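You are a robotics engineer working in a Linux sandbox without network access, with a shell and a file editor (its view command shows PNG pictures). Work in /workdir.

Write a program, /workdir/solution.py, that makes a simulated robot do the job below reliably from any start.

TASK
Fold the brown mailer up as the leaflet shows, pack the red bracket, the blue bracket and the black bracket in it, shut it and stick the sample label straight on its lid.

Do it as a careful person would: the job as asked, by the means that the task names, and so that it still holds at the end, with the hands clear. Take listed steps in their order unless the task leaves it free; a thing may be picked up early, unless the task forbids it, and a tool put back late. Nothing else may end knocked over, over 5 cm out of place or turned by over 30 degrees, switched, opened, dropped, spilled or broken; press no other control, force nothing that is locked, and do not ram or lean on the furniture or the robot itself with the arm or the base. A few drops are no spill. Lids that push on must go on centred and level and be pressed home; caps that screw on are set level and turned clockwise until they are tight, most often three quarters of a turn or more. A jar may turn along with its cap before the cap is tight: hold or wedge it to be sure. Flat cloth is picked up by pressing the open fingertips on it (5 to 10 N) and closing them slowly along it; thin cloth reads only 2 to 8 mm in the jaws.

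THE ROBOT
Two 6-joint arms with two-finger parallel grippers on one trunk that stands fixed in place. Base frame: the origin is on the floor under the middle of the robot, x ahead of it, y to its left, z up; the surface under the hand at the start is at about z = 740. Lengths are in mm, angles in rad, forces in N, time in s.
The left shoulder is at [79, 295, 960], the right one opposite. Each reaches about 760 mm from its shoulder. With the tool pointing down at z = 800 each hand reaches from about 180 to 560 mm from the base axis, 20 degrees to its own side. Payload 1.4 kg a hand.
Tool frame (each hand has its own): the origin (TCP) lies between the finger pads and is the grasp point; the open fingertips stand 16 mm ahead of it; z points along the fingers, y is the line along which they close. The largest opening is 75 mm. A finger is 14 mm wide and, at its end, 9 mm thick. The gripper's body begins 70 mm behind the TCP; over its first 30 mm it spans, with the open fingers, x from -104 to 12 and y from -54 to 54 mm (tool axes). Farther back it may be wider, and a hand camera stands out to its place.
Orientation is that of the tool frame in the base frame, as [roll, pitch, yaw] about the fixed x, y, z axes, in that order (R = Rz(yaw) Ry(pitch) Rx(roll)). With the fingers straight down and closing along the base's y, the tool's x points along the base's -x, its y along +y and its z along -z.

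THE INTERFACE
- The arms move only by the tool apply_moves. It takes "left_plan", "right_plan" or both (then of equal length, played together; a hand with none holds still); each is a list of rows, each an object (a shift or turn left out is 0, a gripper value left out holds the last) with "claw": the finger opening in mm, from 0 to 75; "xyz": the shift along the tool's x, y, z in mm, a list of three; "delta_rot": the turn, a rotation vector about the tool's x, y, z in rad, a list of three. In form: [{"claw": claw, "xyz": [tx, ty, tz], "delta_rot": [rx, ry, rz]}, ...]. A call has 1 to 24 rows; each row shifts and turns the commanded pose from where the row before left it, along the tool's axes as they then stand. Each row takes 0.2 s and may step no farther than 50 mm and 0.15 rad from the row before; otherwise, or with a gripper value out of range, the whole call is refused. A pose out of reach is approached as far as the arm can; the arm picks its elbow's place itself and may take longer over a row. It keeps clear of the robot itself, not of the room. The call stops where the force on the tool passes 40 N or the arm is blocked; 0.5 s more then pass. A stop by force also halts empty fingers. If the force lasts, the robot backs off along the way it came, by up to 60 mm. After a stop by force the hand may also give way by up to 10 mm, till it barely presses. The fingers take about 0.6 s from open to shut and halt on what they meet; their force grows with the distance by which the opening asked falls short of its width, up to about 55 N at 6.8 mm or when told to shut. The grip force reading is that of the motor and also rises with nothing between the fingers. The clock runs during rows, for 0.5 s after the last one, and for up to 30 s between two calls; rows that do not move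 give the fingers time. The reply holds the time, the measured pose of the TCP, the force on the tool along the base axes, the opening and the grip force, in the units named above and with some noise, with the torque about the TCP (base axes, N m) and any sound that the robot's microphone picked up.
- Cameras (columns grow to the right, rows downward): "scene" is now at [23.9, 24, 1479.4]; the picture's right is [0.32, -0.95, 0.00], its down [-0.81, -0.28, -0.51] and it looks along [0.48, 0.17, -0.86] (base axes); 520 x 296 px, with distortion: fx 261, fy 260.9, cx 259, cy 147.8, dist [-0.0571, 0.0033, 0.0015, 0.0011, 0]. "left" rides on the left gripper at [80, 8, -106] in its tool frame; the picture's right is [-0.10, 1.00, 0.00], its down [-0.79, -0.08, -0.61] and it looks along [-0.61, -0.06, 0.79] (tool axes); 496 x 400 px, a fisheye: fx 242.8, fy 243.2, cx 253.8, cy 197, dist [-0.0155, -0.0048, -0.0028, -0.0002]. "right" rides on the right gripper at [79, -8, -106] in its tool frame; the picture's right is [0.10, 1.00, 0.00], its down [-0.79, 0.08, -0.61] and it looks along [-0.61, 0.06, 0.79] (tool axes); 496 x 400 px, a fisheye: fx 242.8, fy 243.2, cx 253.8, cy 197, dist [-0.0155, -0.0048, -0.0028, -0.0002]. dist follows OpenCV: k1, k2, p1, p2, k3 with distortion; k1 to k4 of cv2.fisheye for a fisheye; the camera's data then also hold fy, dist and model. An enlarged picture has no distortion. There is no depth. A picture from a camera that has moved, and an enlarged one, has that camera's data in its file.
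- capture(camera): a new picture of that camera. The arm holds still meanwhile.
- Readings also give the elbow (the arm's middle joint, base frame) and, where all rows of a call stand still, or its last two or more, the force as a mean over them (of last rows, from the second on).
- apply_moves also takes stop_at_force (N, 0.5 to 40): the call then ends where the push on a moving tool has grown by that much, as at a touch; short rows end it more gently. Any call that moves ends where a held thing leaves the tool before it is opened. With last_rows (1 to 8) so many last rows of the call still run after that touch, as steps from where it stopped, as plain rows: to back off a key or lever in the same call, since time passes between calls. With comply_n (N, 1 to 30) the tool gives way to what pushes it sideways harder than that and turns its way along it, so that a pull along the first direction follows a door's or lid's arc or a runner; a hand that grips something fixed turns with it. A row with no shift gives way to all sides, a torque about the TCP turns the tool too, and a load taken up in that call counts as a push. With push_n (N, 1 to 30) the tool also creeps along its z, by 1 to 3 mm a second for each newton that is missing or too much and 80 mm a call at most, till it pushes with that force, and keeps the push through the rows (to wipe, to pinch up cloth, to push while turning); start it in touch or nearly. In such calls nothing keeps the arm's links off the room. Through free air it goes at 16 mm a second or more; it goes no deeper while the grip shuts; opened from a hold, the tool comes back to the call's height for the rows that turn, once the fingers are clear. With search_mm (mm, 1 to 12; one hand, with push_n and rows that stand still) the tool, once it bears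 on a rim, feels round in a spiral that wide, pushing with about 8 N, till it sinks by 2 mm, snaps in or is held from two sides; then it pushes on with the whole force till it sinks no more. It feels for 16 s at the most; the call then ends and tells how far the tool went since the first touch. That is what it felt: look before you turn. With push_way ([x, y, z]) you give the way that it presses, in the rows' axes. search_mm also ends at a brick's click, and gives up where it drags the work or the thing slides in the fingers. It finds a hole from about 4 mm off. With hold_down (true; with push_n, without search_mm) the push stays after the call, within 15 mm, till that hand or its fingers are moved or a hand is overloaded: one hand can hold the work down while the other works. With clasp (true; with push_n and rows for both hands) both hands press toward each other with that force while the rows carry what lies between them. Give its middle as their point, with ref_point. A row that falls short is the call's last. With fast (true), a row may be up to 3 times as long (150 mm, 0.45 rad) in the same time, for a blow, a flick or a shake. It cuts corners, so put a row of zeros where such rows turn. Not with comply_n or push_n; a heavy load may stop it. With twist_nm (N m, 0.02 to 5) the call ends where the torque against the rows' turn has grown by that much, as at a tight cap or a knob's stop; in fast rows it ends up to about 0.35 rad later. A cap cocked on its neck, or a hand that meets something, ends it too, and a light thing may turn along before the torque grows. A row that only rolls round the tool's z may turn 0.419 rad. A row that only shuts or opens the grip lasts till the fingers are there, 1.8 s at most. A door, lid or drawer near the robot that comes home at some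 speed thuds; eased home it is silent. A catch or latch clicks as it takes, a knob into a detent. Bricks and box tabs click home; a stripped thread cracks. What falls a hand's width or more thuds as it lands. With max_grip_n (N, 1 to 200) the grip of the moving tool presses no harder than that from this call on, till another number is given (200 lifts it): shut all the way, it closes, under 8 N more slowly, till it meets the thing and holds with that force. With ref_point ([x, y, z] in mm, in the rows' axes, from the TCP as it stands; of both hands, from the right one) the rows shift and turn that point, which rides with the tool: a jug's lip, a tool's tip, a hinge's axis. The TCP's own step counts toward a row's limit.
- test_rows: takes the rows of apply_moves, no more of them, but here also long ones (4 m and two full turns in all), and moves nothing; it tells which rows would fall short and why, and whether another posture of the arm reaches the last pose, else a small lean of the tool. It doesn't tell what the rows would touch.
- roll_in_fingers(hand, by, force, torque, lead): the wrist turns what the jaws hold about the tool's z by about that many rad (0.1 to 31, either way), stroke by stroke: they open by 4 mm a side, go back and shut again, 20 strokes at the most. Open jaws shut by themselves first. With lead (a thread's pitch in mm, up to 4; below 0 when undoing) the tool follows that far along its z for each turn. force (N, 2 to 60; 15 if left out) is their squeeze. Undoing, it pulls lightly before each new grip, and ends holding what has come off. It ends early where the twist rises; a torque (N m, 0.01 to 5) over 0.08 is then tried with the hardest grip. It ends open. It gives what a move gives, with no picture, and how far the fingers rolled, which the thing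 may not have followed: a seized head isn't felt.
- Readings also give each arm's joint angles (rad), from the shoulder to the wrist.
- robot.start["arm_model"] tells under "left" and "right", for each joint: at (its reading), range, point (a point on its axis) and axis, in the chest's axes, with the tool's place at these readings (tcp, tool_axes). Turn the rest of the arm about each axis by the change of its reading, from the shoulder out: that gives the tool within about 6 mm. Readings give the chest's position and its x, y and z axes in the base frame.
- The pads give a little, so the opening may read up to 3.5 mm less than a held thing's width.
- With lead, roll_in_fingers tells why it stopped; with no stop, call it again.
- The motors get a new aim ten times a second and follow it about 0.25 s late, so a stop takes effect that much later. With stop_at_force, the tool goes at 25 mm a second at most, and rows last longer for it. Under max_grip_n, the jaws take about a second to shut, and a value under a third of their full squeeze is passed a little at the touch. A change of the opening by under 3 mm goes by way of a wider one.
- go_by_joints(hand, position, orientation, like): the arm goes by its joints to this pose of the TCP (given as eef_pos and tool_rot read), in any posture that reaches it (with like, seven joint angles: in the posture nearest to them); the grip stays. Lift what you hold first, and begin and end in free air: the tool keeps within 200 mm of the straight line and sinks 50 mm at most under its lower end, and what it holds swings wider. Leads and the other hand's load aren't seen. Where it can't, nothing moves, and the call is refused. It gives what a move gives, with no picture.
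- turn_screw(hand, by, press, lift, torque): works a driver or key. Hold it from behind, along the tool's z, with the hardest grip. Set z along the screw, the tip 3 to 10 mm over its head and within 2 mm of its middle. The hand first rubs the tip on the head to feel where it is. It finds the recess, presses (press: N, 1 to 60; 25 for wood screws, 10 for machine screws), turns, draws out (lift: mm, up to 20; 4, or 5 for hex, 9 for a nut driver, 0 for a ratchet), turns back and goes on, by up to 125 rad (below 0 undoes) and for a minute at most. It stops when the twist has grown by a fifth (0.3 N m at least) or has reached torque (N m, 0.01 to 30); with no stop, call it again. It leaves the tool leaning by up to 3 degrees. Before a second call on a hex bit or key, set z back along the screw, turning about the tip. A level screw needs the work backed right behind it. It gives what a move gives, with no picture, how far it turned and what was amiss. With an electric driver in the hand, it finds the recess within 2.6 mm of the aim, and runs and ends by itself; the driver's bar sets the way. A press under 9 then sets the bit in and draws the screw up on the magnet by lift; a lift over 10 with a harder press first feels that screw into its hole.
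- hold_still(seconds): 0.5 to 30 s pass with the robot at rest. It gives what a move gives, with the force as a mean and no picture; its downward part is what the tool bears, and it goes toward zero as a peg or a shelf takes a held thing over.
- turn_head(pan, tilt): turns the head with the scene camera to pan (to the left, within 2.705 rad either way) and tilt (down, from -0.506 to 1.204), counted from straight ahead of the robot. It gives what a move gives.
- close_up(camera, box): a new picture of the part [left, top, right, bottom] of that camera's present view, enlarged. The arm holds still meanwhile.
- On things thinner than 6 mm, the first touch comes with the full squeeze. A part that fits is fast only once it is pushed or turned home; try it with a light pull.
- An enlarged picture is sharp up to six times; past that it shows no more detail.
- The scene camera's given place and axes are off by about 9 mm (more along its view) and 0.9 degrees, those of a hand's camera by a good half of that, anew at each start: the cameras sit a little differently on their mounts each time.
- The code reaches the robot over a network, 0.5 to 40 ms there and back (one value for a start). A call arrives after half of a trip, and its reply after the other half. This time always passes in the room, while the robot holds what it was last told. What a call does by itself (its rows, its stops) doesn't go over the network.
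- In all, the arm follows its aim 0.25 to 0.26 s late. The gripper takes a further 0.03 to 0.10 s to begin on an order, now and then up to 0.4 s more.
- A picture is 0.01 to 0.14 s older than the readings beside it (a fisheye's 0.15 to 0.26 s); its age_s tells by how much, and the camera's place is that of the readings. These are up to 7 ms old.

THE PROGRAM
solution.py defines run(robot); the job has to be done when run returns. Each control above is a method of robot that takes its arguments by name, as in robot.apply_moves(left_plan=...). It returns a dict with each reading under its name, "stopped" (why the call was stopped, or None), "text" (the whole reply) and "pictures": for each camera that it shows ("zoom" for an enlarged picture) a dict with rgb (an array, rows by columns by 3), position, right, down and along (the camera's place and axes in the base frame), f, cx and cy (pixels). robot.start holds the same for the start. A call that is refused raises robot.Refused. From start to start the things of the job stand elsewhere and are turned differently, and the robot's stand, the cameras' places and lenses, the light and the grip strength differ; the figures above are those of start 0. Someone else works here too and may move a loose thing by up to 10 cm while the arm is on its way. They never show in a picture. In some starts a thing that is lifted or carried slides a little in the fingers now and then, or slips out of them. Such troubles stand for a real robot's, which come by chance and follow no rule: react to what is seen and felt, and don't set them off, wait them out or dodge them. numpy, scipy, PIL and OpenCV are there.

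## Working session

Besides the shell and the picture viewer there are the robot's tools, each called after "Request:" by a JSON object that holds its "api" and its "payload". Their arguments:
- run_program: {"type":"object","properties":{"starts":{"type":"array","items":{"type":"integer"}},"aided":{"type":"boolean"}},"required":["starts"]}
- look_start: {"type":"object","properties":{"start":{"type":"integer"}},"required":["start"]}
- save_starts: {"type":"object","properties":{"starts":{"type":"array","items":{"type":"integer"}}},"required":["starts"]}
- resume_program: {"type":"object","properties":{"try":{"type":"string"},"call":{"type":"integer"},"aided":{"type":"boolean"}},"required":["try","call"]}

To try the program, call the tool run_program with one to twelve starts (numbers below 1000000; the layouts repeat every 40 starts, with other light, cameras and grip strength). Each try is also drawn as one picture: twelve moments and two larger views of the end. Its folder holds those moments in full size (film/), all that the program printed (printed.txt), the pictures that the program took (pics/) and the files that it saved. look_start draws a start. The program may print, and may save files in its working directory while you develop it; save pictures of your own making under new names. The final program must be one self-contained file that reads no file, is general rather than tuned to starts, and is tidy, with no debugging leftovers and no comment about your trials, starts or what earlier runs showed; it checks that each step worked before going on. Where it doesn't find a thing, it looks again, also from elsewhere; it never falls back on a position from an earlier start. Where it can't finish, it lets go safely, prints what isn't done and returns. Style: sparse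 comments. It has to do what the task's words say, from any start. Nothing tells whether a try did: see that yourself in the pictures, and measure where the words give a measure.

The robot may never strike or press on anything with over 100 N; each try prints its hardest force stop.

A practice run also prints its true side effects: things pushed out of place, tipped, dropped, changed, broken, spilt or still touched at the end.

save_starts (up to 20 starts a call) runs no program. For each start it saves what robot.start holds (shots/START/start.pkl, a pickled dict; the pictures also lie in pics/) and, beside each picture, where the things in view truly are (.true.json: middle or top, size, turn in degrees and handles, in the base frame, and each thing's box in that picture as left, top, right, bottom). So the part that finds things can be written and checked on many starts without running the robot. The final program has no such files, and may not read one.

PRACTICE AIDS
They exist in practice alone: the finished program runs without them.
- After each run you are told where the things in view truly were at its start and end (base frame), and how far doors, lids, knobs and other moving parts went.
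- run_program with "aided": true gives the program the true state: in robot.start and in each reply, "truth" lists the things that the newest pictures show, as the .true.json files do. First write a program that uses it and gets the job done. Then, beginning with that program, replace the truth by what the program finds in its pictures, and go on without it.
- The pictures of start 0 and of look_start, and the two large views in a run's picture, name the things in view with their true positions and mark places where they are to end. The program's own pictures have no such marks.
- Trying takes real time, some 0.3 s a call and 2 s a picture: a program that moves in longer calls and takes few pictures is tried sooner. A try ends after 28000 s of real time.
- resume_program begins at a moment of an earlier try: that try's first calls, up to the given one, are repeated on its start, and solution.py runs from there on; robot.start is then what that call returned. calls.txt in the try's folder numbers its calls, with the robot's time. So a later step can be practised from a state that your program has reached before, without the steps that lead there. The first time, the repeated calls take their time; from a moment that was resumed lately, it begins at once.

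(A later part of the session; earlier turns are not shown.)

```bash
cd /workdir; wc -l src/*; cat src/a_base.py src/b_rig.py
```

```text
   294 src/a_base.py
   159 src/b_rig.py
   108 src/c_box.py
   147 src/d_see.py
   119 src/e_cal.py
   384 src/f_plan.py
   494 src/g_ways.py
   125 src/h_find.py
    88 src/i_watch.py
   745 src/j_job.py
  2663 total
import re
from contextlib import contextmanager
from functools import cached_property
from itertools import product

import cv2
import numpy as np
from scipy.ndimage import map_coordinates
from scipy.optimize import least_squares
from scipy.spatial import ConvexHull
from scipy.spatial.transform import Rotation

TABLE = 740.0
HANDS = ("left", "right")
X, Y, Z = np.eye(3)
rad = np.radians


class Failed(Exception):
    pass


class Stopped(Failed):
    """The arm met more resistance than the robot allows."""


class Cramped(Failed):
    """There is no room for a motion."""


def other(hand):
    return HANDS[hand == "left"]


def vec(*a):
    return np.array(a, float)


def unit(v):
    v = np.asarray(v, float)
    return v / np.linalg.norm(v, axis=-1, keepdims=True)


def dot(a, b):
    return (a * b).sum(-1)


def rot(v):
    x, y, z = v
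    a = (x * x + y * y + z * z) ** 0.5
    if a < 1e-12:
        return np.eye(3)
    k = np.array([[0, -z, y], [z, 0, -x], [-y, x, 0]]) / a
    return np.eye(3) + np.sin(a) * k + (1 - np.cos(a)) * k @ k


def rotvec(r):
    return Rotation.from_matrix(r).as_rotvec()


def frame(r=np.eye(3), p=(0, 0, 0)):
    t = np.eye(4)
    t[:3, :3], t[:3, 3] = r, p
    return t


def inv(t):
    return frame(t[:3, :3].T, -t[:3, :3].T @ t[:3, 3])


def at(t, p):
    return np.asarray(p, float) @ t[:3, :3].T + t[:3, 3]


def nudge(x):
    return frame(rot(x[3:6]), x[:3])


def hinge(point, axis, angle):
    r = rot(np.asarray(axis, float) * angle)
    return frame(r, point - r @ point)


def flat(x, y, yaw, z=TABLE):
    return frame(rot(Z * yaw), (x, y, z))


def yaw_of(t):
    return np.arctan2(t[1, 0], t[0, 0])


def wrap(a, period=2 * np.pi):
    return (a + period / 2) % period - period / 2


def blend(a, b, s):
    turn = rot(s * rotvec(b[:3, :3] @ a[:3, :3].T))
    return frame(turn @ a[:3, :3], (1 - s) * a[:3, 3] + s * b[:3, 3])


def gap(a, b):
    return np.linalg.norm(a[:3, 3] - b[:3, 3]), np.linalg.norm(rotvec(a[:3, :3].T @ b[:3, :3]))


def shifted(poses, d):
    return frame(p=d) @ poses


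def turns(v):
    """Rotation matrices for a stack of rotation vectors."""
    return Rotation.from_rotvec(v.reshape(-1, 3)).as_matrix().reshape(v.shape[:-1] + (3, 3))


def stack(r, p):
    t = np.zeros(np.broadcast_shapes(r.shape[:-2], np.shape(p)[:-1]) + (4, 4))
    t[..., :3, :3], t[..., :3, 3], t[..., 3, 3] = r, p, 1
    return t


def backed(poses, distance):
    return poses @ frame(p=(0, 0, -distance))


def read_pose(reply, hand):
    r = Rotation.from_euler("xyz", reply[hand + "_tool_rot"]).as_matrix()
    return frame(r, reply[hand + "_eef_pos"])


# ---------------------------------------------------------------- arms

WRIST = vec(-44, 0, -166.3)
JOINTS = [0, 1, 3, 4, 5, 6]
MASSES = vec(0, 1.4, 1.0, 0.45, 0.4, 0.7)
GIVE = vec(0, 0.00075, 0.0003, 0.0055, 0.007, 0)  # unread bending, rad per N m
SOFT = 1 / vec(80, 80, 80, 10.5, 10, 10)  # the motors' yield, rad per N m
DRAG = vec(2.5, 7, 4, 4, 6, 4.5) / 1000  # how far friction makes each joint trail, rad
CROOK = np.arctan2(60, 245)
TIP = vec(1, 0, 16)


class Arm:
    """Kinematics. `error` holds the joints' offsets from their readings, then the shoulder's misplacement."""

    def __init__(self, hand, start):
        model = start["arm_model"][hand]
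        chest = np.array(start["chest position"], float)
        self.hand = hand
        self.side = 1 if hand == "left" else -1
        self.points = np.array(model["point"])[JOINTS] + chest
        self.axes = unit(np.array(model["axis"])[JOINTS])
        self.twists = [np.r_[np.c_[np.cross(np.eye(3), a), np.cross(p, a)], np.zeros((1, 4))]
                       for p, a in zip(self.points, self.axes)]
        self.zero = np.array(model["at"])[JOINTS]
        self.limits = np.array(model["range"])[JOINTS]
        axes = Rotation.from_matrix(np.array(model["tool_axes"]).T).as_matrix()
        self.tool = frame(axes, model["tcp"] + chest)
        self.error = np.zeros(11)
        self.command = read_pose(start, hand)
        self.astray = 0.0
        self.claw, self.contact = 75.0, TIP
        self.bias = np.zeros(6)
        self.want = self.push = np.zeros(6)
        self.note(start)
        self.forget()

    def forget(self):
        """Takes where the arm is for where it should be."""
        self.aim, self.want, self.push = self.pose, self.q, np.zeros(3)
        self.trend = self.lag = np.zeros(6)

    def note(self, reply):
        self.q = np.array(reply[self.hand + "_joint angles"])[JOINTS]
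        self.lag = (self.want - self.q) * self.push.any()
        self.read = read_pose(reply, self.hand)
        self.force = np.array(reply[self.hand + "_wrist_force"])
        self.width, self.squeeze = reply[self.hand + "_width"], reply[self.hand + "_grip_force"]

    def links(self, q):
        t, out = np.eye(4), []
        for twist, d in zip(self.twists, (q - self.zero).T[..., None, None]):
            t = t @ (np.eye(4) + np.sin(d) * twist + (1 - np.cos(d)) * (twist @ twist))
            out.append(t)
        return out

    def fk(self, q):
        return self.links(q)[-1] @ self.tool

    def ik(self, goal):
        """Joint angles for one pose or a stack of them; nan beyond reach."""
        x, y, z, p = np.moveaxis(goal[..., :3, :], -1, 0)
        wrist = p + WRIST[0] * x + WRIST[2] * z - self.points[0] * (1, 1, 0) - self.points[1] * Z
        bearing = np.arctan2(wrist[..., 1], wrist[..., 0])
        out = np.stack([np.cos(bearing), np.sin(bearing), 0 * bearing], -1)
        pitch = np.arctan2(dot(z, out), z[..., 2]) % (2 * np.pi)
        r, h = dot(wrist, out) - 20 - 74 * np.sin(pitch), wrist[..., 2] - 74 * np.cos(pitch)
        upper, fore = 264.0, np.hypot(60, 245)
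        with np.errstate(invalid="ignore"):
            elbow = np.arccos((r * r + h * h - upper ** 2 - fore ** 2) / (2 * upper * fore))
        shoulder = np.arctan2(r, h) - np.arctan2(fore * np.sin(elbow), upper + fore * np.cos(elbow))
        across = np.cos(pitch)[..., None] * out - np.sin(pitch)[..., None] * Z
        return np.stack([-self.side * bearing, shoulder, elbow + CROOK, pitch - shoulder - elbow - CROOK,
                         np.arccos(np.clip(-self.side * dot(z, np.cross(Z, out)), -1, 1)),
                         self.side * np.arctan2(dot(y, across), dot(x, across))], -1)

    def margin(self, q):
        return np.nan_to_num(np.minimum(q - self.limits[:, 0], self.limits[:, 1] - q).min(-1), nan=-1)

    def sag(self, q):
        """The joints' unread bending under the arm's weight; left out for a stack of postures."""
        if q.ndim > 1:
            return 0
        links = self.links(q)
        p = np.array([at(l, p) for l, p in zip(links, self.points)])
        axes = np.array([l[:3, :3] @ a for l, a in zip(links, self.axes)])
        centres = np.array([p[0], (p[1] + p[2]) / 2, (p[2] + p[3]) / 2, p[4], p[5],
                            at(links[-1] @ self.tool, (-40, 0, -90))])
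        moments = np.cumsum((MASSES[:, None] * centres)[::-1], 0)[::-1] - np.cumsum(MASSES[::-1])[::-1, None] * p
        return GIVE * 9.81e-3 * (moments[:, 0] * axes[:, 1] - moments[:, 1] * axes[:, 0])

    def shoulder(self, error):
        return frame(p=error[6:9]) @ hinge(self.points[0], (error[9], error[10], 0), 1)

    def truly(self, q, error=None, sag=None):
        error = self.error if error is None else error
        return self.shoulder(error) @ self.fk(q + error[:6] + (self.sag(q) if sag is None else sag))

    def solve(self, goal):
        """Joint readings that put the tool truly at goal."""
        q = self.ik(inv(self.shoulder(self.error)) @ goal)
        return q - self.error[:6] - self.sag(q)

    def strain(self, q, force):
        """How far the command has to lead each joint for the tips to press with a force."""
        links = self.links(q)
        tip = links[-1] @ self.tool @ np.r_[self.contact, 1]
        return SOFT / 1000 * np.stack([dot(l[..., :3, :3] @ a, np.cross((tip - l @ np.r_[p, 1])[..., :3], force))
                                       for l, a, p in zip(links, self.axes, self.points)], -1)

    def stretch(self, a, b):
        """The gap between two postures. Much beyond 1, the robot takes the arm for blocked."""
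        d = self.fk(a) - self.fk(b)
        return np.maximum(np.linalg.norm(d[..., :3, 3], axis=-1) / 96, np.linalg.norm(d[..., :3, :3], axis=(-2, -1)) / 0.395)

    def order(self, goal, push):
        """The next pose to command so that the tool is at goal while its tips press with push (N)."""
        q = self.solve(goal)
        if self.margin(q) < 0:
            raise Failed("a pose is out of the %s arm's reach" % self.hand)
        self.trend = np.clip(self.trend + (q - self.want) / 0.004, -1, 1)
        self.aim, self.want, self.push = goal, q, push
        lead = DRAG * self.trend - self.bias
        if push.any():
            more = self.strain(q, push)
            full = self.stretch(q, q + more)
            lagging = max(self.stretch(q - self.lag, q + more) - full, 0)
            lead = lead + more * min(1, np.clip(1.13 - lagging, 0.5, 1) / full)
        return self.fk(np.clip(q + lead, self.limits[:, 0] + 0.015, self.limits[:, 1] - 0.015))

    @property
    def pose(self):
        return self.truly(self.q)


# ---------------------------------------------------------------- cameras

def camera_pose(pic):
    axes = np.column_stack([pic["right"], pic["down"], pic["along"]])
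    return frame(Rotation.from_matrix(axes).as_matrix(), pic["position"])


def pixels(pic, q):
    x, y, z = q[..., 0], q[..., 1], q[..., 2]
    if pic.get("model") == "fisheye":
        r = np.hypot(x, y) + 1e-9
        th = np.arctan2(r, z)
        s = th * np.polyval(np.r_[pic["dist"][::-1], 1], th * th) / r
        u, v = x * s, y * s
    else:
        u, v = x / np.maximum(z, 1), y / np.maximum(z, 1)
        if pic.get("model") == "radial":
            k1, k2, p1, p2, k3 = pic["dist"]
            r2 = np.minimum(u * u + v * v, 3)
            s = 1 + r2 * (k1 + r2 * (k2 + r2 * k3))
            u, v = (u * s + 2 * p1 * u * v + p2 * (r2 + 2 * u * u),
                    v * s + p1 * (r2 + 2 * v * v) + 2 * p2 * u * v)
    return np.stack([pic["cx"] + pic["f"] * u, pic["cy"] + pic.get("fy", pic["f"]) * v], -1)


def project(pic, cam, points):
    return pixels(pic, at(inv(cam), points))


def sample(image, uv):
    return map_coordinates(image, [uv[..., 1], uv[..., 0]], order=1, cval=np.nan)


# ---------------------------------------------------------------- the robot

DOWN = np.diag([-1.0, 1.0, -1.0])


class Eye:
    """What a camera's true mount (error[:6]) and lens (error[6:9]) have beyond the given ones."""

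    def __init__(self, pic):
        self.pic = {k: v for k, v in pic.items() if k != "rgb"}
        self.tone = bench_tone(pic)
        self.nominal = np.eye(4)
        self.error = np.zeros(9)
        self.tips = [None, None]

    def corrected(self, pic, error=None):
        scale, du, dv = (self.error if error is None else error)[6:9]
        zoom = pic["f"] / self.pic["f"]
        return dict(pic, f=pic["f"] * (1 + scale), fy=pic.get("fy", pic["f"]) * (1 + scale),
                    cx=pic["cx"] + du * zoom, cy=pic["cy"] + dv * zoom)


class Rig:
    """Moves both hands along true poses and keeps track of what they were told."""

    def __init__(self, robot):
        self.robot = robot
        self.arms = {h: Arm(h, robot.start) for h in HANDS}
        self.last, self.clicks = robot.start, 0
        self.eyes = {name: Eye(pic) for name, pic in robot.start["pictures"].items()}
        for hand, arm in self.arms.items():
            self.eyes[hand].nominal = inv(arm.fk(arm.q)) @ camera_pose(robot.start["pictures"][hand])

    def __getitem__(self, hand):
        return self.arms[hand]

    def call(self, name, **args):
        reply = getattr(self.robot, name)(**args)
        if "left_eef_pos" in reply:
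            self.last = reply
            for arm in self.arms.values():
                arm.note(reply)
        self.clicks += sum(line.count("click") for line in reply["text"].splitlines() if line.startswith("heard"))
        return reply

    def wait(self, seconds):
        self.call("hold_still", seconds=seconds)

    def send(self, rows):
        """One call of rows, each a dict hand -> (commanded pose, opening)."""
        plans = {}
        for hand in rows[0]:
            arm = self[hand]
            plans[hand + "_plan"] = plan = []
            for pose, arm.claw in (row[hand] for row in rows):
                step = inv(arm.command) @ pose
                shift, turn = step[:3, 3].round(1), rotvec(step[:3, :3]).round(3)
                plan.append({"xyz": shift.tolist(), "delta_rot": turn.tolist(), "claw": float(np.clip(arm.claw, 0, 75))})
                arm.command = arm.command @ frame(rot(turn), shift)
        reply = self.call("apply_moves", **plans)
        for hand, arm in self.arms.items():
            short = re.search(hand + r" hand out of reach: row ([\d, ]+)\(.*?short by ([\d.]+) mm and ([\d.]+) rad", reply["text"])
            if short:
                arm.astray += len(short[1].split(",")) * (1 + float(short[2]) + 60 * float(short[3]))
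            if reply["stopped"]:
                arm.command = arm.read
        return reply

    def play(self, rows, restore=True):
        """Plays rows, and takes them up again where card has merely slid out of the fingers.
        Any stop relaxes both arms, so an idle hand has its push restored."""
        holds = {hand: (arm.command, arm.claw) for hand, arm in self.arms.items()}
        moving, slips = list(rows[0]), 0
        while rows:
            batch, here = [], {hand: self[hand].command for hand in rows[0]}
            for row in rows:
                count = int(max(max(np.divide(gap(here[h], row[h][0]), (49, 0.147))) for h in row)) + 1
                batch += [{h: (blend(here[h], row[h][0], (k + 1) / count), row[h][1]) for h in row} for k in range(count)]
                here = {h: row[h][0] for h in row}
            reply, rows = self.send(batch[:24]), batch[24:]
            why = reply["stopped"] or ("a hand fell short" if max(self[hand].astray for hand in here) > 25 else "")
            if "left the tool" in why and slips < 4:
                done = int(re.search(r"in row (\d+)", reply["text"])[1])
                rows, slips = [dict(holds, **row) for row in batch[done - 1:]], slips + 1
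            elif why:
                for hand in moving:
                    self[hand].forget()
                idle = {hand: hold for hand, hold in holds.items() if hand not in moving}
                if reply["stopped"] and idle and restore:
                    self.play([idle], False)
                raise (Stopped if reply["stopped"] else Failed)(why)

    def move(self, step=25.0, turn=0.12, rest=0, **ways):
        """ways: hand -> leg or legs; a leg is a true pose, or (pose, opening), or (pose, opening, push)."""
        ways = {h: w if isinstance(w, list) else [w] for h, w in ways.items()}
        rows, here = [], {h: (self[h].aim, self[h].claw, self[h].push) for h in ways}
        for k in range(max(map(len, ways.values()))):
            goals = {}
            for hand, way in ways.items():
                leg = way[min(k, len(way) - 1)]
                leg = leg if isinstance(leg, tuple) else (leg,)
                goals[hand] = leg + (None, here[hand][1], np.zeros(3))[len(leg):]
            count = int(np.ceil(max(max(*np.divide(gap(here[h][0], goals[h][0]), (step, turn)), 1,
                                        np.linalg.norm(goals[h][2] - here[h][2]) / 4) for h in ways)))
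            for s in np.arange(1, count + 1) / count:
                rows.append({})
                for hand in ways:
                    (a, ca, fa), (b, cb, fb) = here[hand], goals[hand]
                    rows[-1][hand] = self[hand].order(blend(a, b, s), fa + s * (fb - fa)), ca + s * (cb - ca)
            here = goals
        self.play(rows + rows[-1:] * rest)

    def go(self, hand, legs, step=6.0, turn=0.07, rest=1):
        self.move(step, turn, rest, **{hand: legs})

    def strive(self, hand, legs, *pace, **more):
        """As go, for legs that bear on something. Tells whether the arm got through."""
        try:
            self.go(hand, legs, *pace, **more)
        except Stopped:
            return False
        return True

    def press(self, hand, leg, *pace, **more):
        """A leg that ends in a hard push; if that stops the arm, it is tried more gently."""
        pose, claw, push = leg
        if not any(self.strive(hand, (pose, claw, push * share), *pace, **more) for share in (1, 0.7, 0.45)):
            raise Stopped("the %s arm is held up" % hand)

    def settle(self, hand):
        """After a move through free air: allows for where the arm has come to rest."""
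        arm = self[hand]
        arm.bias = np.clip(arm.bias + 0.8 * (arm.q - arm.want), -0.025, 0.025)

    def jump(self, hand, pose):
        arm = self[hand]
        q = arm.solve(pose)
        order = arm.fk(q)
        self.call("go_by_joints", hand=hand, position=order[:3, 3].tolist(),
                  orientation=Rotation.from_matrix(order[:3, :3]).as_euler("xyz").tolist(),
                  like=np.insert(q, 2, 0).tolist())
        arm.command, arm.astray, arm.bias = order, 0.0, np.zeros(6)
        arm.forget()

    def grip(self, hand, claw, rest=1):
        self.play([{hand: (self[hand].command, claw)}] * (1 + rest))

    def look(self, camera, box=None):
        if box is None:
            pic = self.call("capture", camera=camera)["pictures"][camera]
        else:
            pic = self.call("close_up", camera=camera, box=[int(b) for b in box])["pictures"]["zoom"]
        eye = self.eyes[camera]
        base = camera_pose(pic) if camera == "scene" else self[camera].pose @ eye.nominal
        view = View(eye.corrected(pic), base @ nudge(eye.error), eye.tone)
        view.raw, view.camera = pic, camera
        return view
```

```bash
cd /workdir; cat src/c_box.py src/i_watch.py; cat exp/aid.py tmp/cfg.py
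```

```text
# ---------------------------------------------------------------- the mailer

CARD = 3.0
MID = CARD / 2
WALL_X, WALL_Y, EAR_X, WING_X = 93.4, 56.6, 90.2, 82.6
TOP_X, INNER_X, END_X = 151.4, 158.2, 213.8
LID_Y, TUCK_Y, END_Y = 114.5, 224.6, 277.0
SIDES = {"left": -1, "right": 1}


def both(half):
    return np.array(half + [(-x, y) for x, y in half[::-1] if x], float)


class Panel:
    """One stiff piece of the blank. Its frame sits on its crease, with x pointing across it and z inward."""

    def __init__(self, parent, origin, bearing, outline):
        self.parent = parent
        self.seat = flat(*origin, rad(bearing), MID)
        outline = np.array(outline, float)
        area = np.sum(outline[:, 0] * np.roll(outline[:, 1], -1) - outline[:, 1] * np.roll(outline[:, 0], -1))
        outline = outline if area > 0 else outline[::-1]
        self.outline = at(inv(self.seat), np.c_[outline, np.full(len(outline), MID)])
        self.length = self.outline[:, 0].max()
        corners = self.outline[:, :2].astype(np.float32)
        grid = np.mgrid[8:self.length:14, -98:99:14].reshape(2, -1).T
        inside = [p for p in grid if cv2.pointPolygonTest(corners, tuple(map(float, p)), True) > 3]
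        rim = [a + (b - a) * s for a, b in zip(corners, np.roll(corners, -1, 0))
               for s in np.arange(0, 1, 1 / np.ceil(np.linalg.norm(b - a) / 8))]
        self.points = np.pad(np.array(rim + inside), ((0, 0), (0, 1)))


def cut_panels():
    notch = [(0, -103.3), (5.5, -104.8), (9.5, -108.8), (11, -114.3)]
    ear = vec((90.2, 60), (138, 60), (142, 64), (142, 96.8), (117.5, 110.8), (90.2, 112.5))
    wing = vec((82.6, 117.7), (92.3, 119.2), (102.6, 125.6), (114.7, 138.7), (130.8, 164.3), (130.8, 201.2),
               (82.6, 217.6))
    tuck = [(77.1, TUCK_Y), (77.1, 253), (76.1, 260.7), (72.2, 268.4), (64.7, 274.5), (54.5, END_Y)]
    inner = [(53.9, INNER_X), (50.8, END_X), (41, END_X), (39.5, 216.5), (20, 216.5), (18.5, END_X)]
    panels = {
        "base": Panel(None, (0, 0), 0, both([(WALL_X, -WALL_Y), (WALL_X, WALL_Y)])),
        "front": Panel("base", (0, -WALL_Y), -90, both(notch + [(EAR_X, -114.3), (EAR_X, -WALL_Y)])),
        "back": Panel("base", (0, WALL_Y), 90, both([(EAR_X, WALL_Y), (EAR_X, LID_Y)])),
        "lid": Panel("back", (0, LID_Y), 90, both([(WING_X, LID_Y), (WING_X, TUCK_Y)])),
        "tuck": Panel("lid", (0, TUCK_Y), 90, both(tuck))}
    for side, s in SIDES.items():
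        bearing = 90 - 90 * s
        for name, parent, x, half in (("outer", "base", WALL_X, [(58.2, WALL_X), (58.2, TOP_X)]),
                                      ("top", side + " outer", TOP_X, [(53.9, TOP_X), (53.9, INNER_X)]),
                                      ("inner", side + " top", INNER_X, inner)):
            panels[side + " " + name] = Panel(parent, (s * x, 0), bearing, both(half)[:, ::-1] * (s, 1))
        panels[side + " front ear"] = Panel("front", (s * EAR_X, -80), bearing, ear * (s, -1))
        panels[side + " back ear"] = Panel("back", (s * EAR_X, 80), bearing, ear * (s, 1))
        panels[side + " wing"] = Panel("lid", (s * WING_X, 182), bearing, wing * (s, 1))
    return panels


PANELS = cut_panels()


def chain(name):
    """A panel and all that hang on it."""
    names = [name]
    for child, panel in PANELS.items():
        if panel.parent in names:
            names.append(child)
    return names


def folded(degrees):
    return frame(rot(-Y * rad(degrees)))


class Box:
    """Where the mailer's base lies and how far each crease is folded, in degrees."""

    def __init__(self, pose, angles=None):
        self.pose = pose
        self.angles = dict(dict.fromkeys(list(PANELS)[1:], 0.0), **(angles or {}))
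        self.frames = {}

    def crease(self, name):
        """The panel's frame as it would be with its crease flat."""
        panel = PANELS[name]
        if panel.parent is None:
            return self.pose @ panel.seat
        return self.frame(panel.parent) @ inv(PANELS[panel.parent].seat) @ panel.seat

    def frame(self, name):
        if name not in self.frames:
            self.frames[name] = self.crease(name) @ folded(self.angles.get(name, 0))
        return self.frames[name]

    def bent(self, angles):
        return Box(self.pose, dict(self.angles, **angles))

    def moved(self, pose):
        return Box(pose, self.angles)

    def cloud(self, names=PANELS, but=()):
        return np.concatenate([at(self.frame(name), PANELS[name].points) for name in names if name not in but])

    def raised(self, but=()):
        points = self.cloud(but=but)
        return points[points[:, 2] > TABLE + 12]


# ---------------------------------------------------------------- keeping track of things

def finger_solids(arm):
    return [at(arm.pose, (block.corners + Y * arm.width / 2) * (1, s, 1)) for block in FINGER for s in (1, -1)]


def arm_solids(arm):
    """Convex pieces that together cover an arm."""
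    joints = [at(link, p) for link, p in zip(arm.links(arm.q), arm.points)]
    ball = unit(vec(*[p for p in product((-1, 0, 1), repeat=3) if any(p)]))
    centres = balls(arm, arm.pose)[LINKS]
    limbs = [np.r_[a + ball * 50, b + ball * 45] for a, b in zip(joints[1:3], joints[2:4])]
    return (finger_solids(arm) + [at(arm.pose, block.corners) for block in BODY] + limbs
            + [c + ball * (r + 3) for c, r in zip(centres, RADII[LINKS]) if np.isfinite(c).all()])


class Watch:
    """What is known of the things on the bench."""

    def __init__(self, robot):
        self.rig = Rig(robot)
        self.bench, self.box, self.label = Bench(), None, None
        self.brackets, self.doubt = {}, {}

    def look(self, camera, points=None, pad=8):
        """A view, and the parts of the robot that stand in it."""
        view = self.rig.look(camera, None if points is None or camera != "scene" else zoom_box(self.rig, points, pad))
        view.robot = [solid for hand, arm in self.rig.arms.items()
                      for solid in (finger_solids(arm) if hand == camera else arm_solids(arm))]
        return view

    def expect(self, angles, doubt=20):
        self.box = self.box.bent(angles)
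        self.doubt.update(dict.fromkeys(angles, doubt))

    def place_bracket(self, colour, pose):
        self.bench = self.bench.without(colour)
        self.brackets.pop(colour, None)
        if pose is not None:
            self.brackets[colour] = pose
            self.bench.put(colour, pose, (-12, 12), (-33, 33), (0, 36))

    def place_label(self, pose):
        self.label = pose
        self.bench.put("feeder", pose, *FEEDER)
        self.bench.put("label", pose, (-32, 32), (-42, 40), (-8, 8))

    def sight_bracket(self, colour, camera, near=None):
        view = self.look(camera, None if near is None else near + cuboid((-130, 130), (-130, 130), [0]), 0)
        return find_bracket(view, colour, view.robot + self.bench.solids("tray", "fixtures", "feeder"), near)

    def spot(self, colour, *cameras):
        """Finds a bracket anew: from the cameras given, else anywhere with the head's."""
        for camera in cameras:
            pose = self.sight_bracket(colour, camera, self.brackets[colour][:3, 3])
            if pose is not None:
                return self.place_bracket(colour, pose)
        rough = self.sight_bracket(colour, "scene")
        if rough is None and cameras:
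            return
        if rough is None:
            raise Failed("the %s bracket isn't to be seen" % colour)
        pose = self.sight_bracket(colour, "scene", rough[:3, 3])
        self.place_bracket(colour, rough if pose is None else pose)

    def sight_label(self, camera, near=None):
        view = self.look(camera, None if near is None else near + cuboid((-130, 130), (-130, 130), [0]), 0)
        found = [on_feeder(view, pose) for pose in find_label(view, near=near)]
        return next((pose for pose in found if pose is not None), None)

    def spot_label(self, *cameras):
        for camera in cameras:
            pose = self.sight_label(camera, self.label[:3, 3])
            if pose is not None:
                return self.place_label(pose)
        rough = self.sight_label("scene")
        if rough is None:
            raise Failed("the label isn't to be seen on its feeder")
        pose = self.sight_label("scene", rough[:3, 3])
        self.place_label(rough if pose is None else pose)

    def views(self, hand):
        return [self.look(camera, self.box.cloud()) for camera in ("scene", *([hand] if hand else HANDS))]

    def observe(self, hand=None):
        pass
NAMES={'front wall':'front','back wall':'back','lid':'lid','tuck':'tuck','tuck flap':'tuck','lid tuck':'tuck'}
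for _s in SIDES: NAMES.update({_s+' outer wall':_s+' outer',_s+' wall top':_s+' top',_s+' inner wall':_s+' inner',_s+' front ear':_s+' front ear',_s+' back ear':_s+' back ear',_s+' lid wing':_s+' wing'})
MINE=MINE+('Watch',)
def pz(T): return '(%.0f %.0f %.0f)'%(*T[:2,3],np.degrees(yaw_of(T)))
def sh(n): return ''.join(w[0] for w in n.split()) if ' ' in n else n
def tpose(t,z=TABLE): return flat(*t['centre'][:2],rad(t['yaw']),z)
_look=Watch.look
def _look2(self,camera,points=None,pad=8):
    v=_look(self,camera,points,pad); v.truth=getattr(self.rig,'truth',[]); v.arms={h:(a.pose,a.q.copy(),a.width) for h,a in self.rig.arms.items()}
    return v
Watch.look=_look2
def record(self,kind,views,**more):
    out=[dict(png=cv2.imencode('.png',v.pic['rgb'][...,::-1])[1].tobytes(),pic={k:x for k,x in v.pic.items() if k!='rgb'},cam=v.cam,camera=v.camera,tone=self.rig.eyes[v.camera].tone,robot=v.robot,truth=v.truth) for v in views]
    with open('obs.pkl','ab') as f: pickle.dump(dict(kind=kind,call=self.rig.ncalls,views=out,blocks=dict(self.bench.blocks),front=self.bench.front,gauge=getattr(self,'gauge',None),locked=list(self.locked),packed=list(self.packed),step=getattr(self,'step',''),**more),f)
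def true_box(self,views):
    ang=dict(getattr(self,'true',self.box).angles); pose=None; tilt=0; seen=set()
    for v in views:
        for t in v.truth:
            n=t['name'].replace('brown mailer ','')
            if 'now' in t and n in NAMES: ang[NAMES[n]]=t['now']; seen.add(NAMES[n])
            if t['name']=='brown mailer': pose=tpose(t); tilt=t['tilt']
    if pose is None: pose=self.box.pose
    else:
        if not hasattr(self,'gauge'): self.gauge=self.box.pose@inv(pose); print('gauge',at(self.gauge,pose[:3,3])-pose[:3,3],np.degrees(yaw_of(self.gauge)).round(1))
        pose=self.gauge@pose
    for n in ang:
        if n not in seen and self.doubt.get(n,0)>6: ang[n]=self.box.angles[n]
    b=Box(pose,ang); b.tilt=tilt; b.seen=seen
    return b
def telling(self,old,new,hand):
    d=distances(new.pose,old.pose); s=' '.join('%s=%.0f'%(sh(k),v) for k,v in new.angles.items() if abs(v-getattr(self,'said',{}).get(k,0))>2.5)
    self.said=dict(getattr(self,'said',{}),**{k:v for k,v in new.angles.items() if abs(v-getattr(self,'said',{}).get(k,0))>2.5})
    if s or d>4: print('   #%d'%self.rig.ncalls,(pz(new.pose)+' d%.0f'%d if d>4 else ''),'tilt%d'%new.tilt if new.tilt>2 else '',s)
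def _observe(self,hand=None):
    views=self.views(hand); more=[]; b=true_box(self,views)
    for n in [n for n,d in self.doubt.items() if d>6][:4]:
        if n not in b.seen:
            x,y,z=b.cloud([n]).mean(0); self.rig.call('turn_head',pan=float(np.arctan2(y,x)),tilt=float(min(1.2,np.arctan2(1479-z,np.hypot(x,y)-30))))
            more.append(self.look('scene')); b=true_box(self,views+more)
    if more: self.rig.call('turn_head',pan=0.1,tilt=1.035)
    record(self,'box',views,hand=hand,prior=(self.box.pose,dict(self.box.angles),dict(self.doubt)),true=(b.pose,b.angles,b.seen,b.tilt))
    telling(self,self.box,b,hand); self.true=b; self.box=Box(b.pose,b.angles); self.doubt={n:d for n,d in self.doubt.items() if n not in b.seen and d<24}
if not globals().get('UNAIDED'): Watch.observe=_observe
_approach=Job.approach
def _approach2(self,make,mate=None,look=None):
    import traceback
    w=_approach(self,make,mate,look); f=traceback.extract_stack()[-2].name
    if w.room<4: print('   %s %s room %.0f'%(f,w.hand,w.room))
    return w
Job.approach=_approach2
_fp=Job.find_place
def _fp2(self,works,wishes=()):
    t=time.time(); p=_fp(self,works,wishes)
    print('   place',pz(p) if distances(p,self.box.pose)>1 else 'stay','%.0f'%self.rate(self.bench,works,p[None],-12)[0],['%.0f'%self.rate(self.bench,[w],p[None],-12)[0] for w in wishes],'%.0fs'%(time.time()-t)); return p
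Job.find_place=_fp2
_pending=Job.pending
def _pending2(self):
    what,step=_pending(self); self.step=step.__name__ if step else 'end'; self.nstep=getattr(self,'nstep',0)+1
    self.rig.last=None; dump(self,'s%d'%self.rig.ncalls,0)
    print('%s #%d %.0fs'%(self.step,self.rig.ncalls,time.time()-T0))
    if self.step in STOP or self.nfail>=MAXFAIL or self.nstep>STEPS: raise SystemExit
    return what,step
Job.pending=_pending2
_wd=Job.withdraw; Job.nfail=0
def _wd2(self):
    self.nfail+=1; print('   withdraw #%d'%self.rig.ncalls); self.rig.look('scene',zoom_box(self.rig,self.box.cloud(),30)); _wd(self)
Job.withdraw=_wd2
for _n in ('sight_bracket','sight_label'):
    def _w(self,*a,_f=getattr(Watch,_n),_n=_n):
        seen=[]; self.look=lambda *b: (seen.append(Watch.look(self,*b)),seen[-1])[1]
        try: p=_f(self,*a)
        finally: del self.look
        record(self,_n,seen,args=a,found=p)
        name=a[0]+' bracket' if _n=='sight_bracket' else 'sample label'; t=[t for t in seen[0].truth if t['name']==name]
        if p is None: print('   no',name,'in',seen[0].camera)
        elif t and hasattr(self,'gauge'):
            e=inv(self.gauge@tpose(t[0],p[2,3]))@p; a=np.degrees(wrap(yaw_of(e),np.pi))
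            if np.abs(e[:2,3]).max()>5 or abs(a)>10: print('   %s in %s off'%(name,seen[0].camera),e[:2,3].round(),a.round())
        return p
    setattr(Watch,_n,_w)
import sys,io
STEPS=globals().get('STEPS',99)
STOP=globals().get('STOP',()); MAXFAIL=globals().get('MAXFAIL',2)
def run(robot):
    global T0,print; T0=time.time()
    import builtins; print=lambda *a,**k: builtins.print(*a,**dict(dict(file=open('log.txt','a')),**k))
    try:
        if 'STATE' in globals():
            jobs=[undump(zlib.decompress(base64.b64decode(S)),robot) for S in STATE]
            job=min(jobs,key=lambda j:sum(np.abs(j.rig[h].q-np.array(robot.start[h+'_joint angles'])[JOINTS]).sum() for h in HANDS)); job.nfail=job.nstep=0; job.rig.ncalls0=job.rig.ncalls
            if 'prepare' in globals(): prepare(job)
        else:
            ROBOT[0]=robot; job=Job(robot); job.get_ready(); job.observe()
            if 'prepare' in globals(): prepare(job)
        job.work()
    except SystemExit: pass
    except Failed as e: print('GAVE UP',e)
    except Exception:
        import traceback; print(traceback.format_exc())
def fine(job,names):
    import traceback
    f=Rig.go
    def go(self,hand,legs,step=6.0,turn=0.07,rest=1):
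        st=[x.name for x in traceback.extract_stack()]
        if isinstance(legs,list) and any(n in st for n in names) and 'approach' not in st:
            for k,l in enumerate(legs): f(self,hand,l,step,turn,rest*(k==len(legs)-1))
        else: f(self,hand,legs,step,turn,rest)
    Rig.go=go
def trace(job,names,cams=None,tag=''):
    "prints after every move of these Job methods"
    import traceback
    for fn in ('move','grip','wait'):
        def w(self,*a,_f=getattr(Rig,fn),_fn=fn,**k):
            r=_f(self,*a,**k); st=[f for f in traceback.extract_stack() if f.name in names]
            if st and not any(f.name in ('travel','approach') for f in traceback.extract_stack()):
                hs=[h for h in HANDS if h in k or (_fn=='grip' and a[0]==h)] or [getattr(job,'lasthand','left')]; h=job.lasthand=hs[0]; A=self[h]; n=self.ncalls
                b=job.box
                if any(f.name in globals().get('SEEN',()) for f in traceback.extract_stack()): b=job.true=true_box(job,[job.look(h)])
                B=inv(b.pose); e=rotvec((B@A.pose)[:3,:3]@(B@A.aim)[:3,:3].T)
                print('#%d %s'%(n,_fn[0]),h[0],at(B@A.pose,TIP).round(),'err',(at(B@A.pose,TIP)-at(B@A.aim,TIP)).round(),np.degrees(e).round(),'w%.1f/%.0f g%.0f F%.0f'%(A.width,A.claw,A.squeeze,np.linalg.norm(A.force)),
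                      ' '.join('%s=%.0f'%(sh(k),b.angles[k]) for k in WATCHED if k in getattr(b,'seen',[]) and abs(b.angles[k])>2.5),'d%.0f t%d'%(distances(b.pose,job.box.pose),getattr(b,'tilt',0)),file=open('trace.txt','a'))
            return r
        setattr(Rig,fn,w)
STOP=(); MAXFAIL=3; STEPS=20; SEEN=('seat','roll','square'); WATCHED=[s+' '+p for s in SIDES for p in ('outer','top','inner')]+['front','back','lid','tuck']
def prepare(job): trace(job,('haul','set_front','set_back','close_side','pack','fold_flaps','shut','stick'))
```

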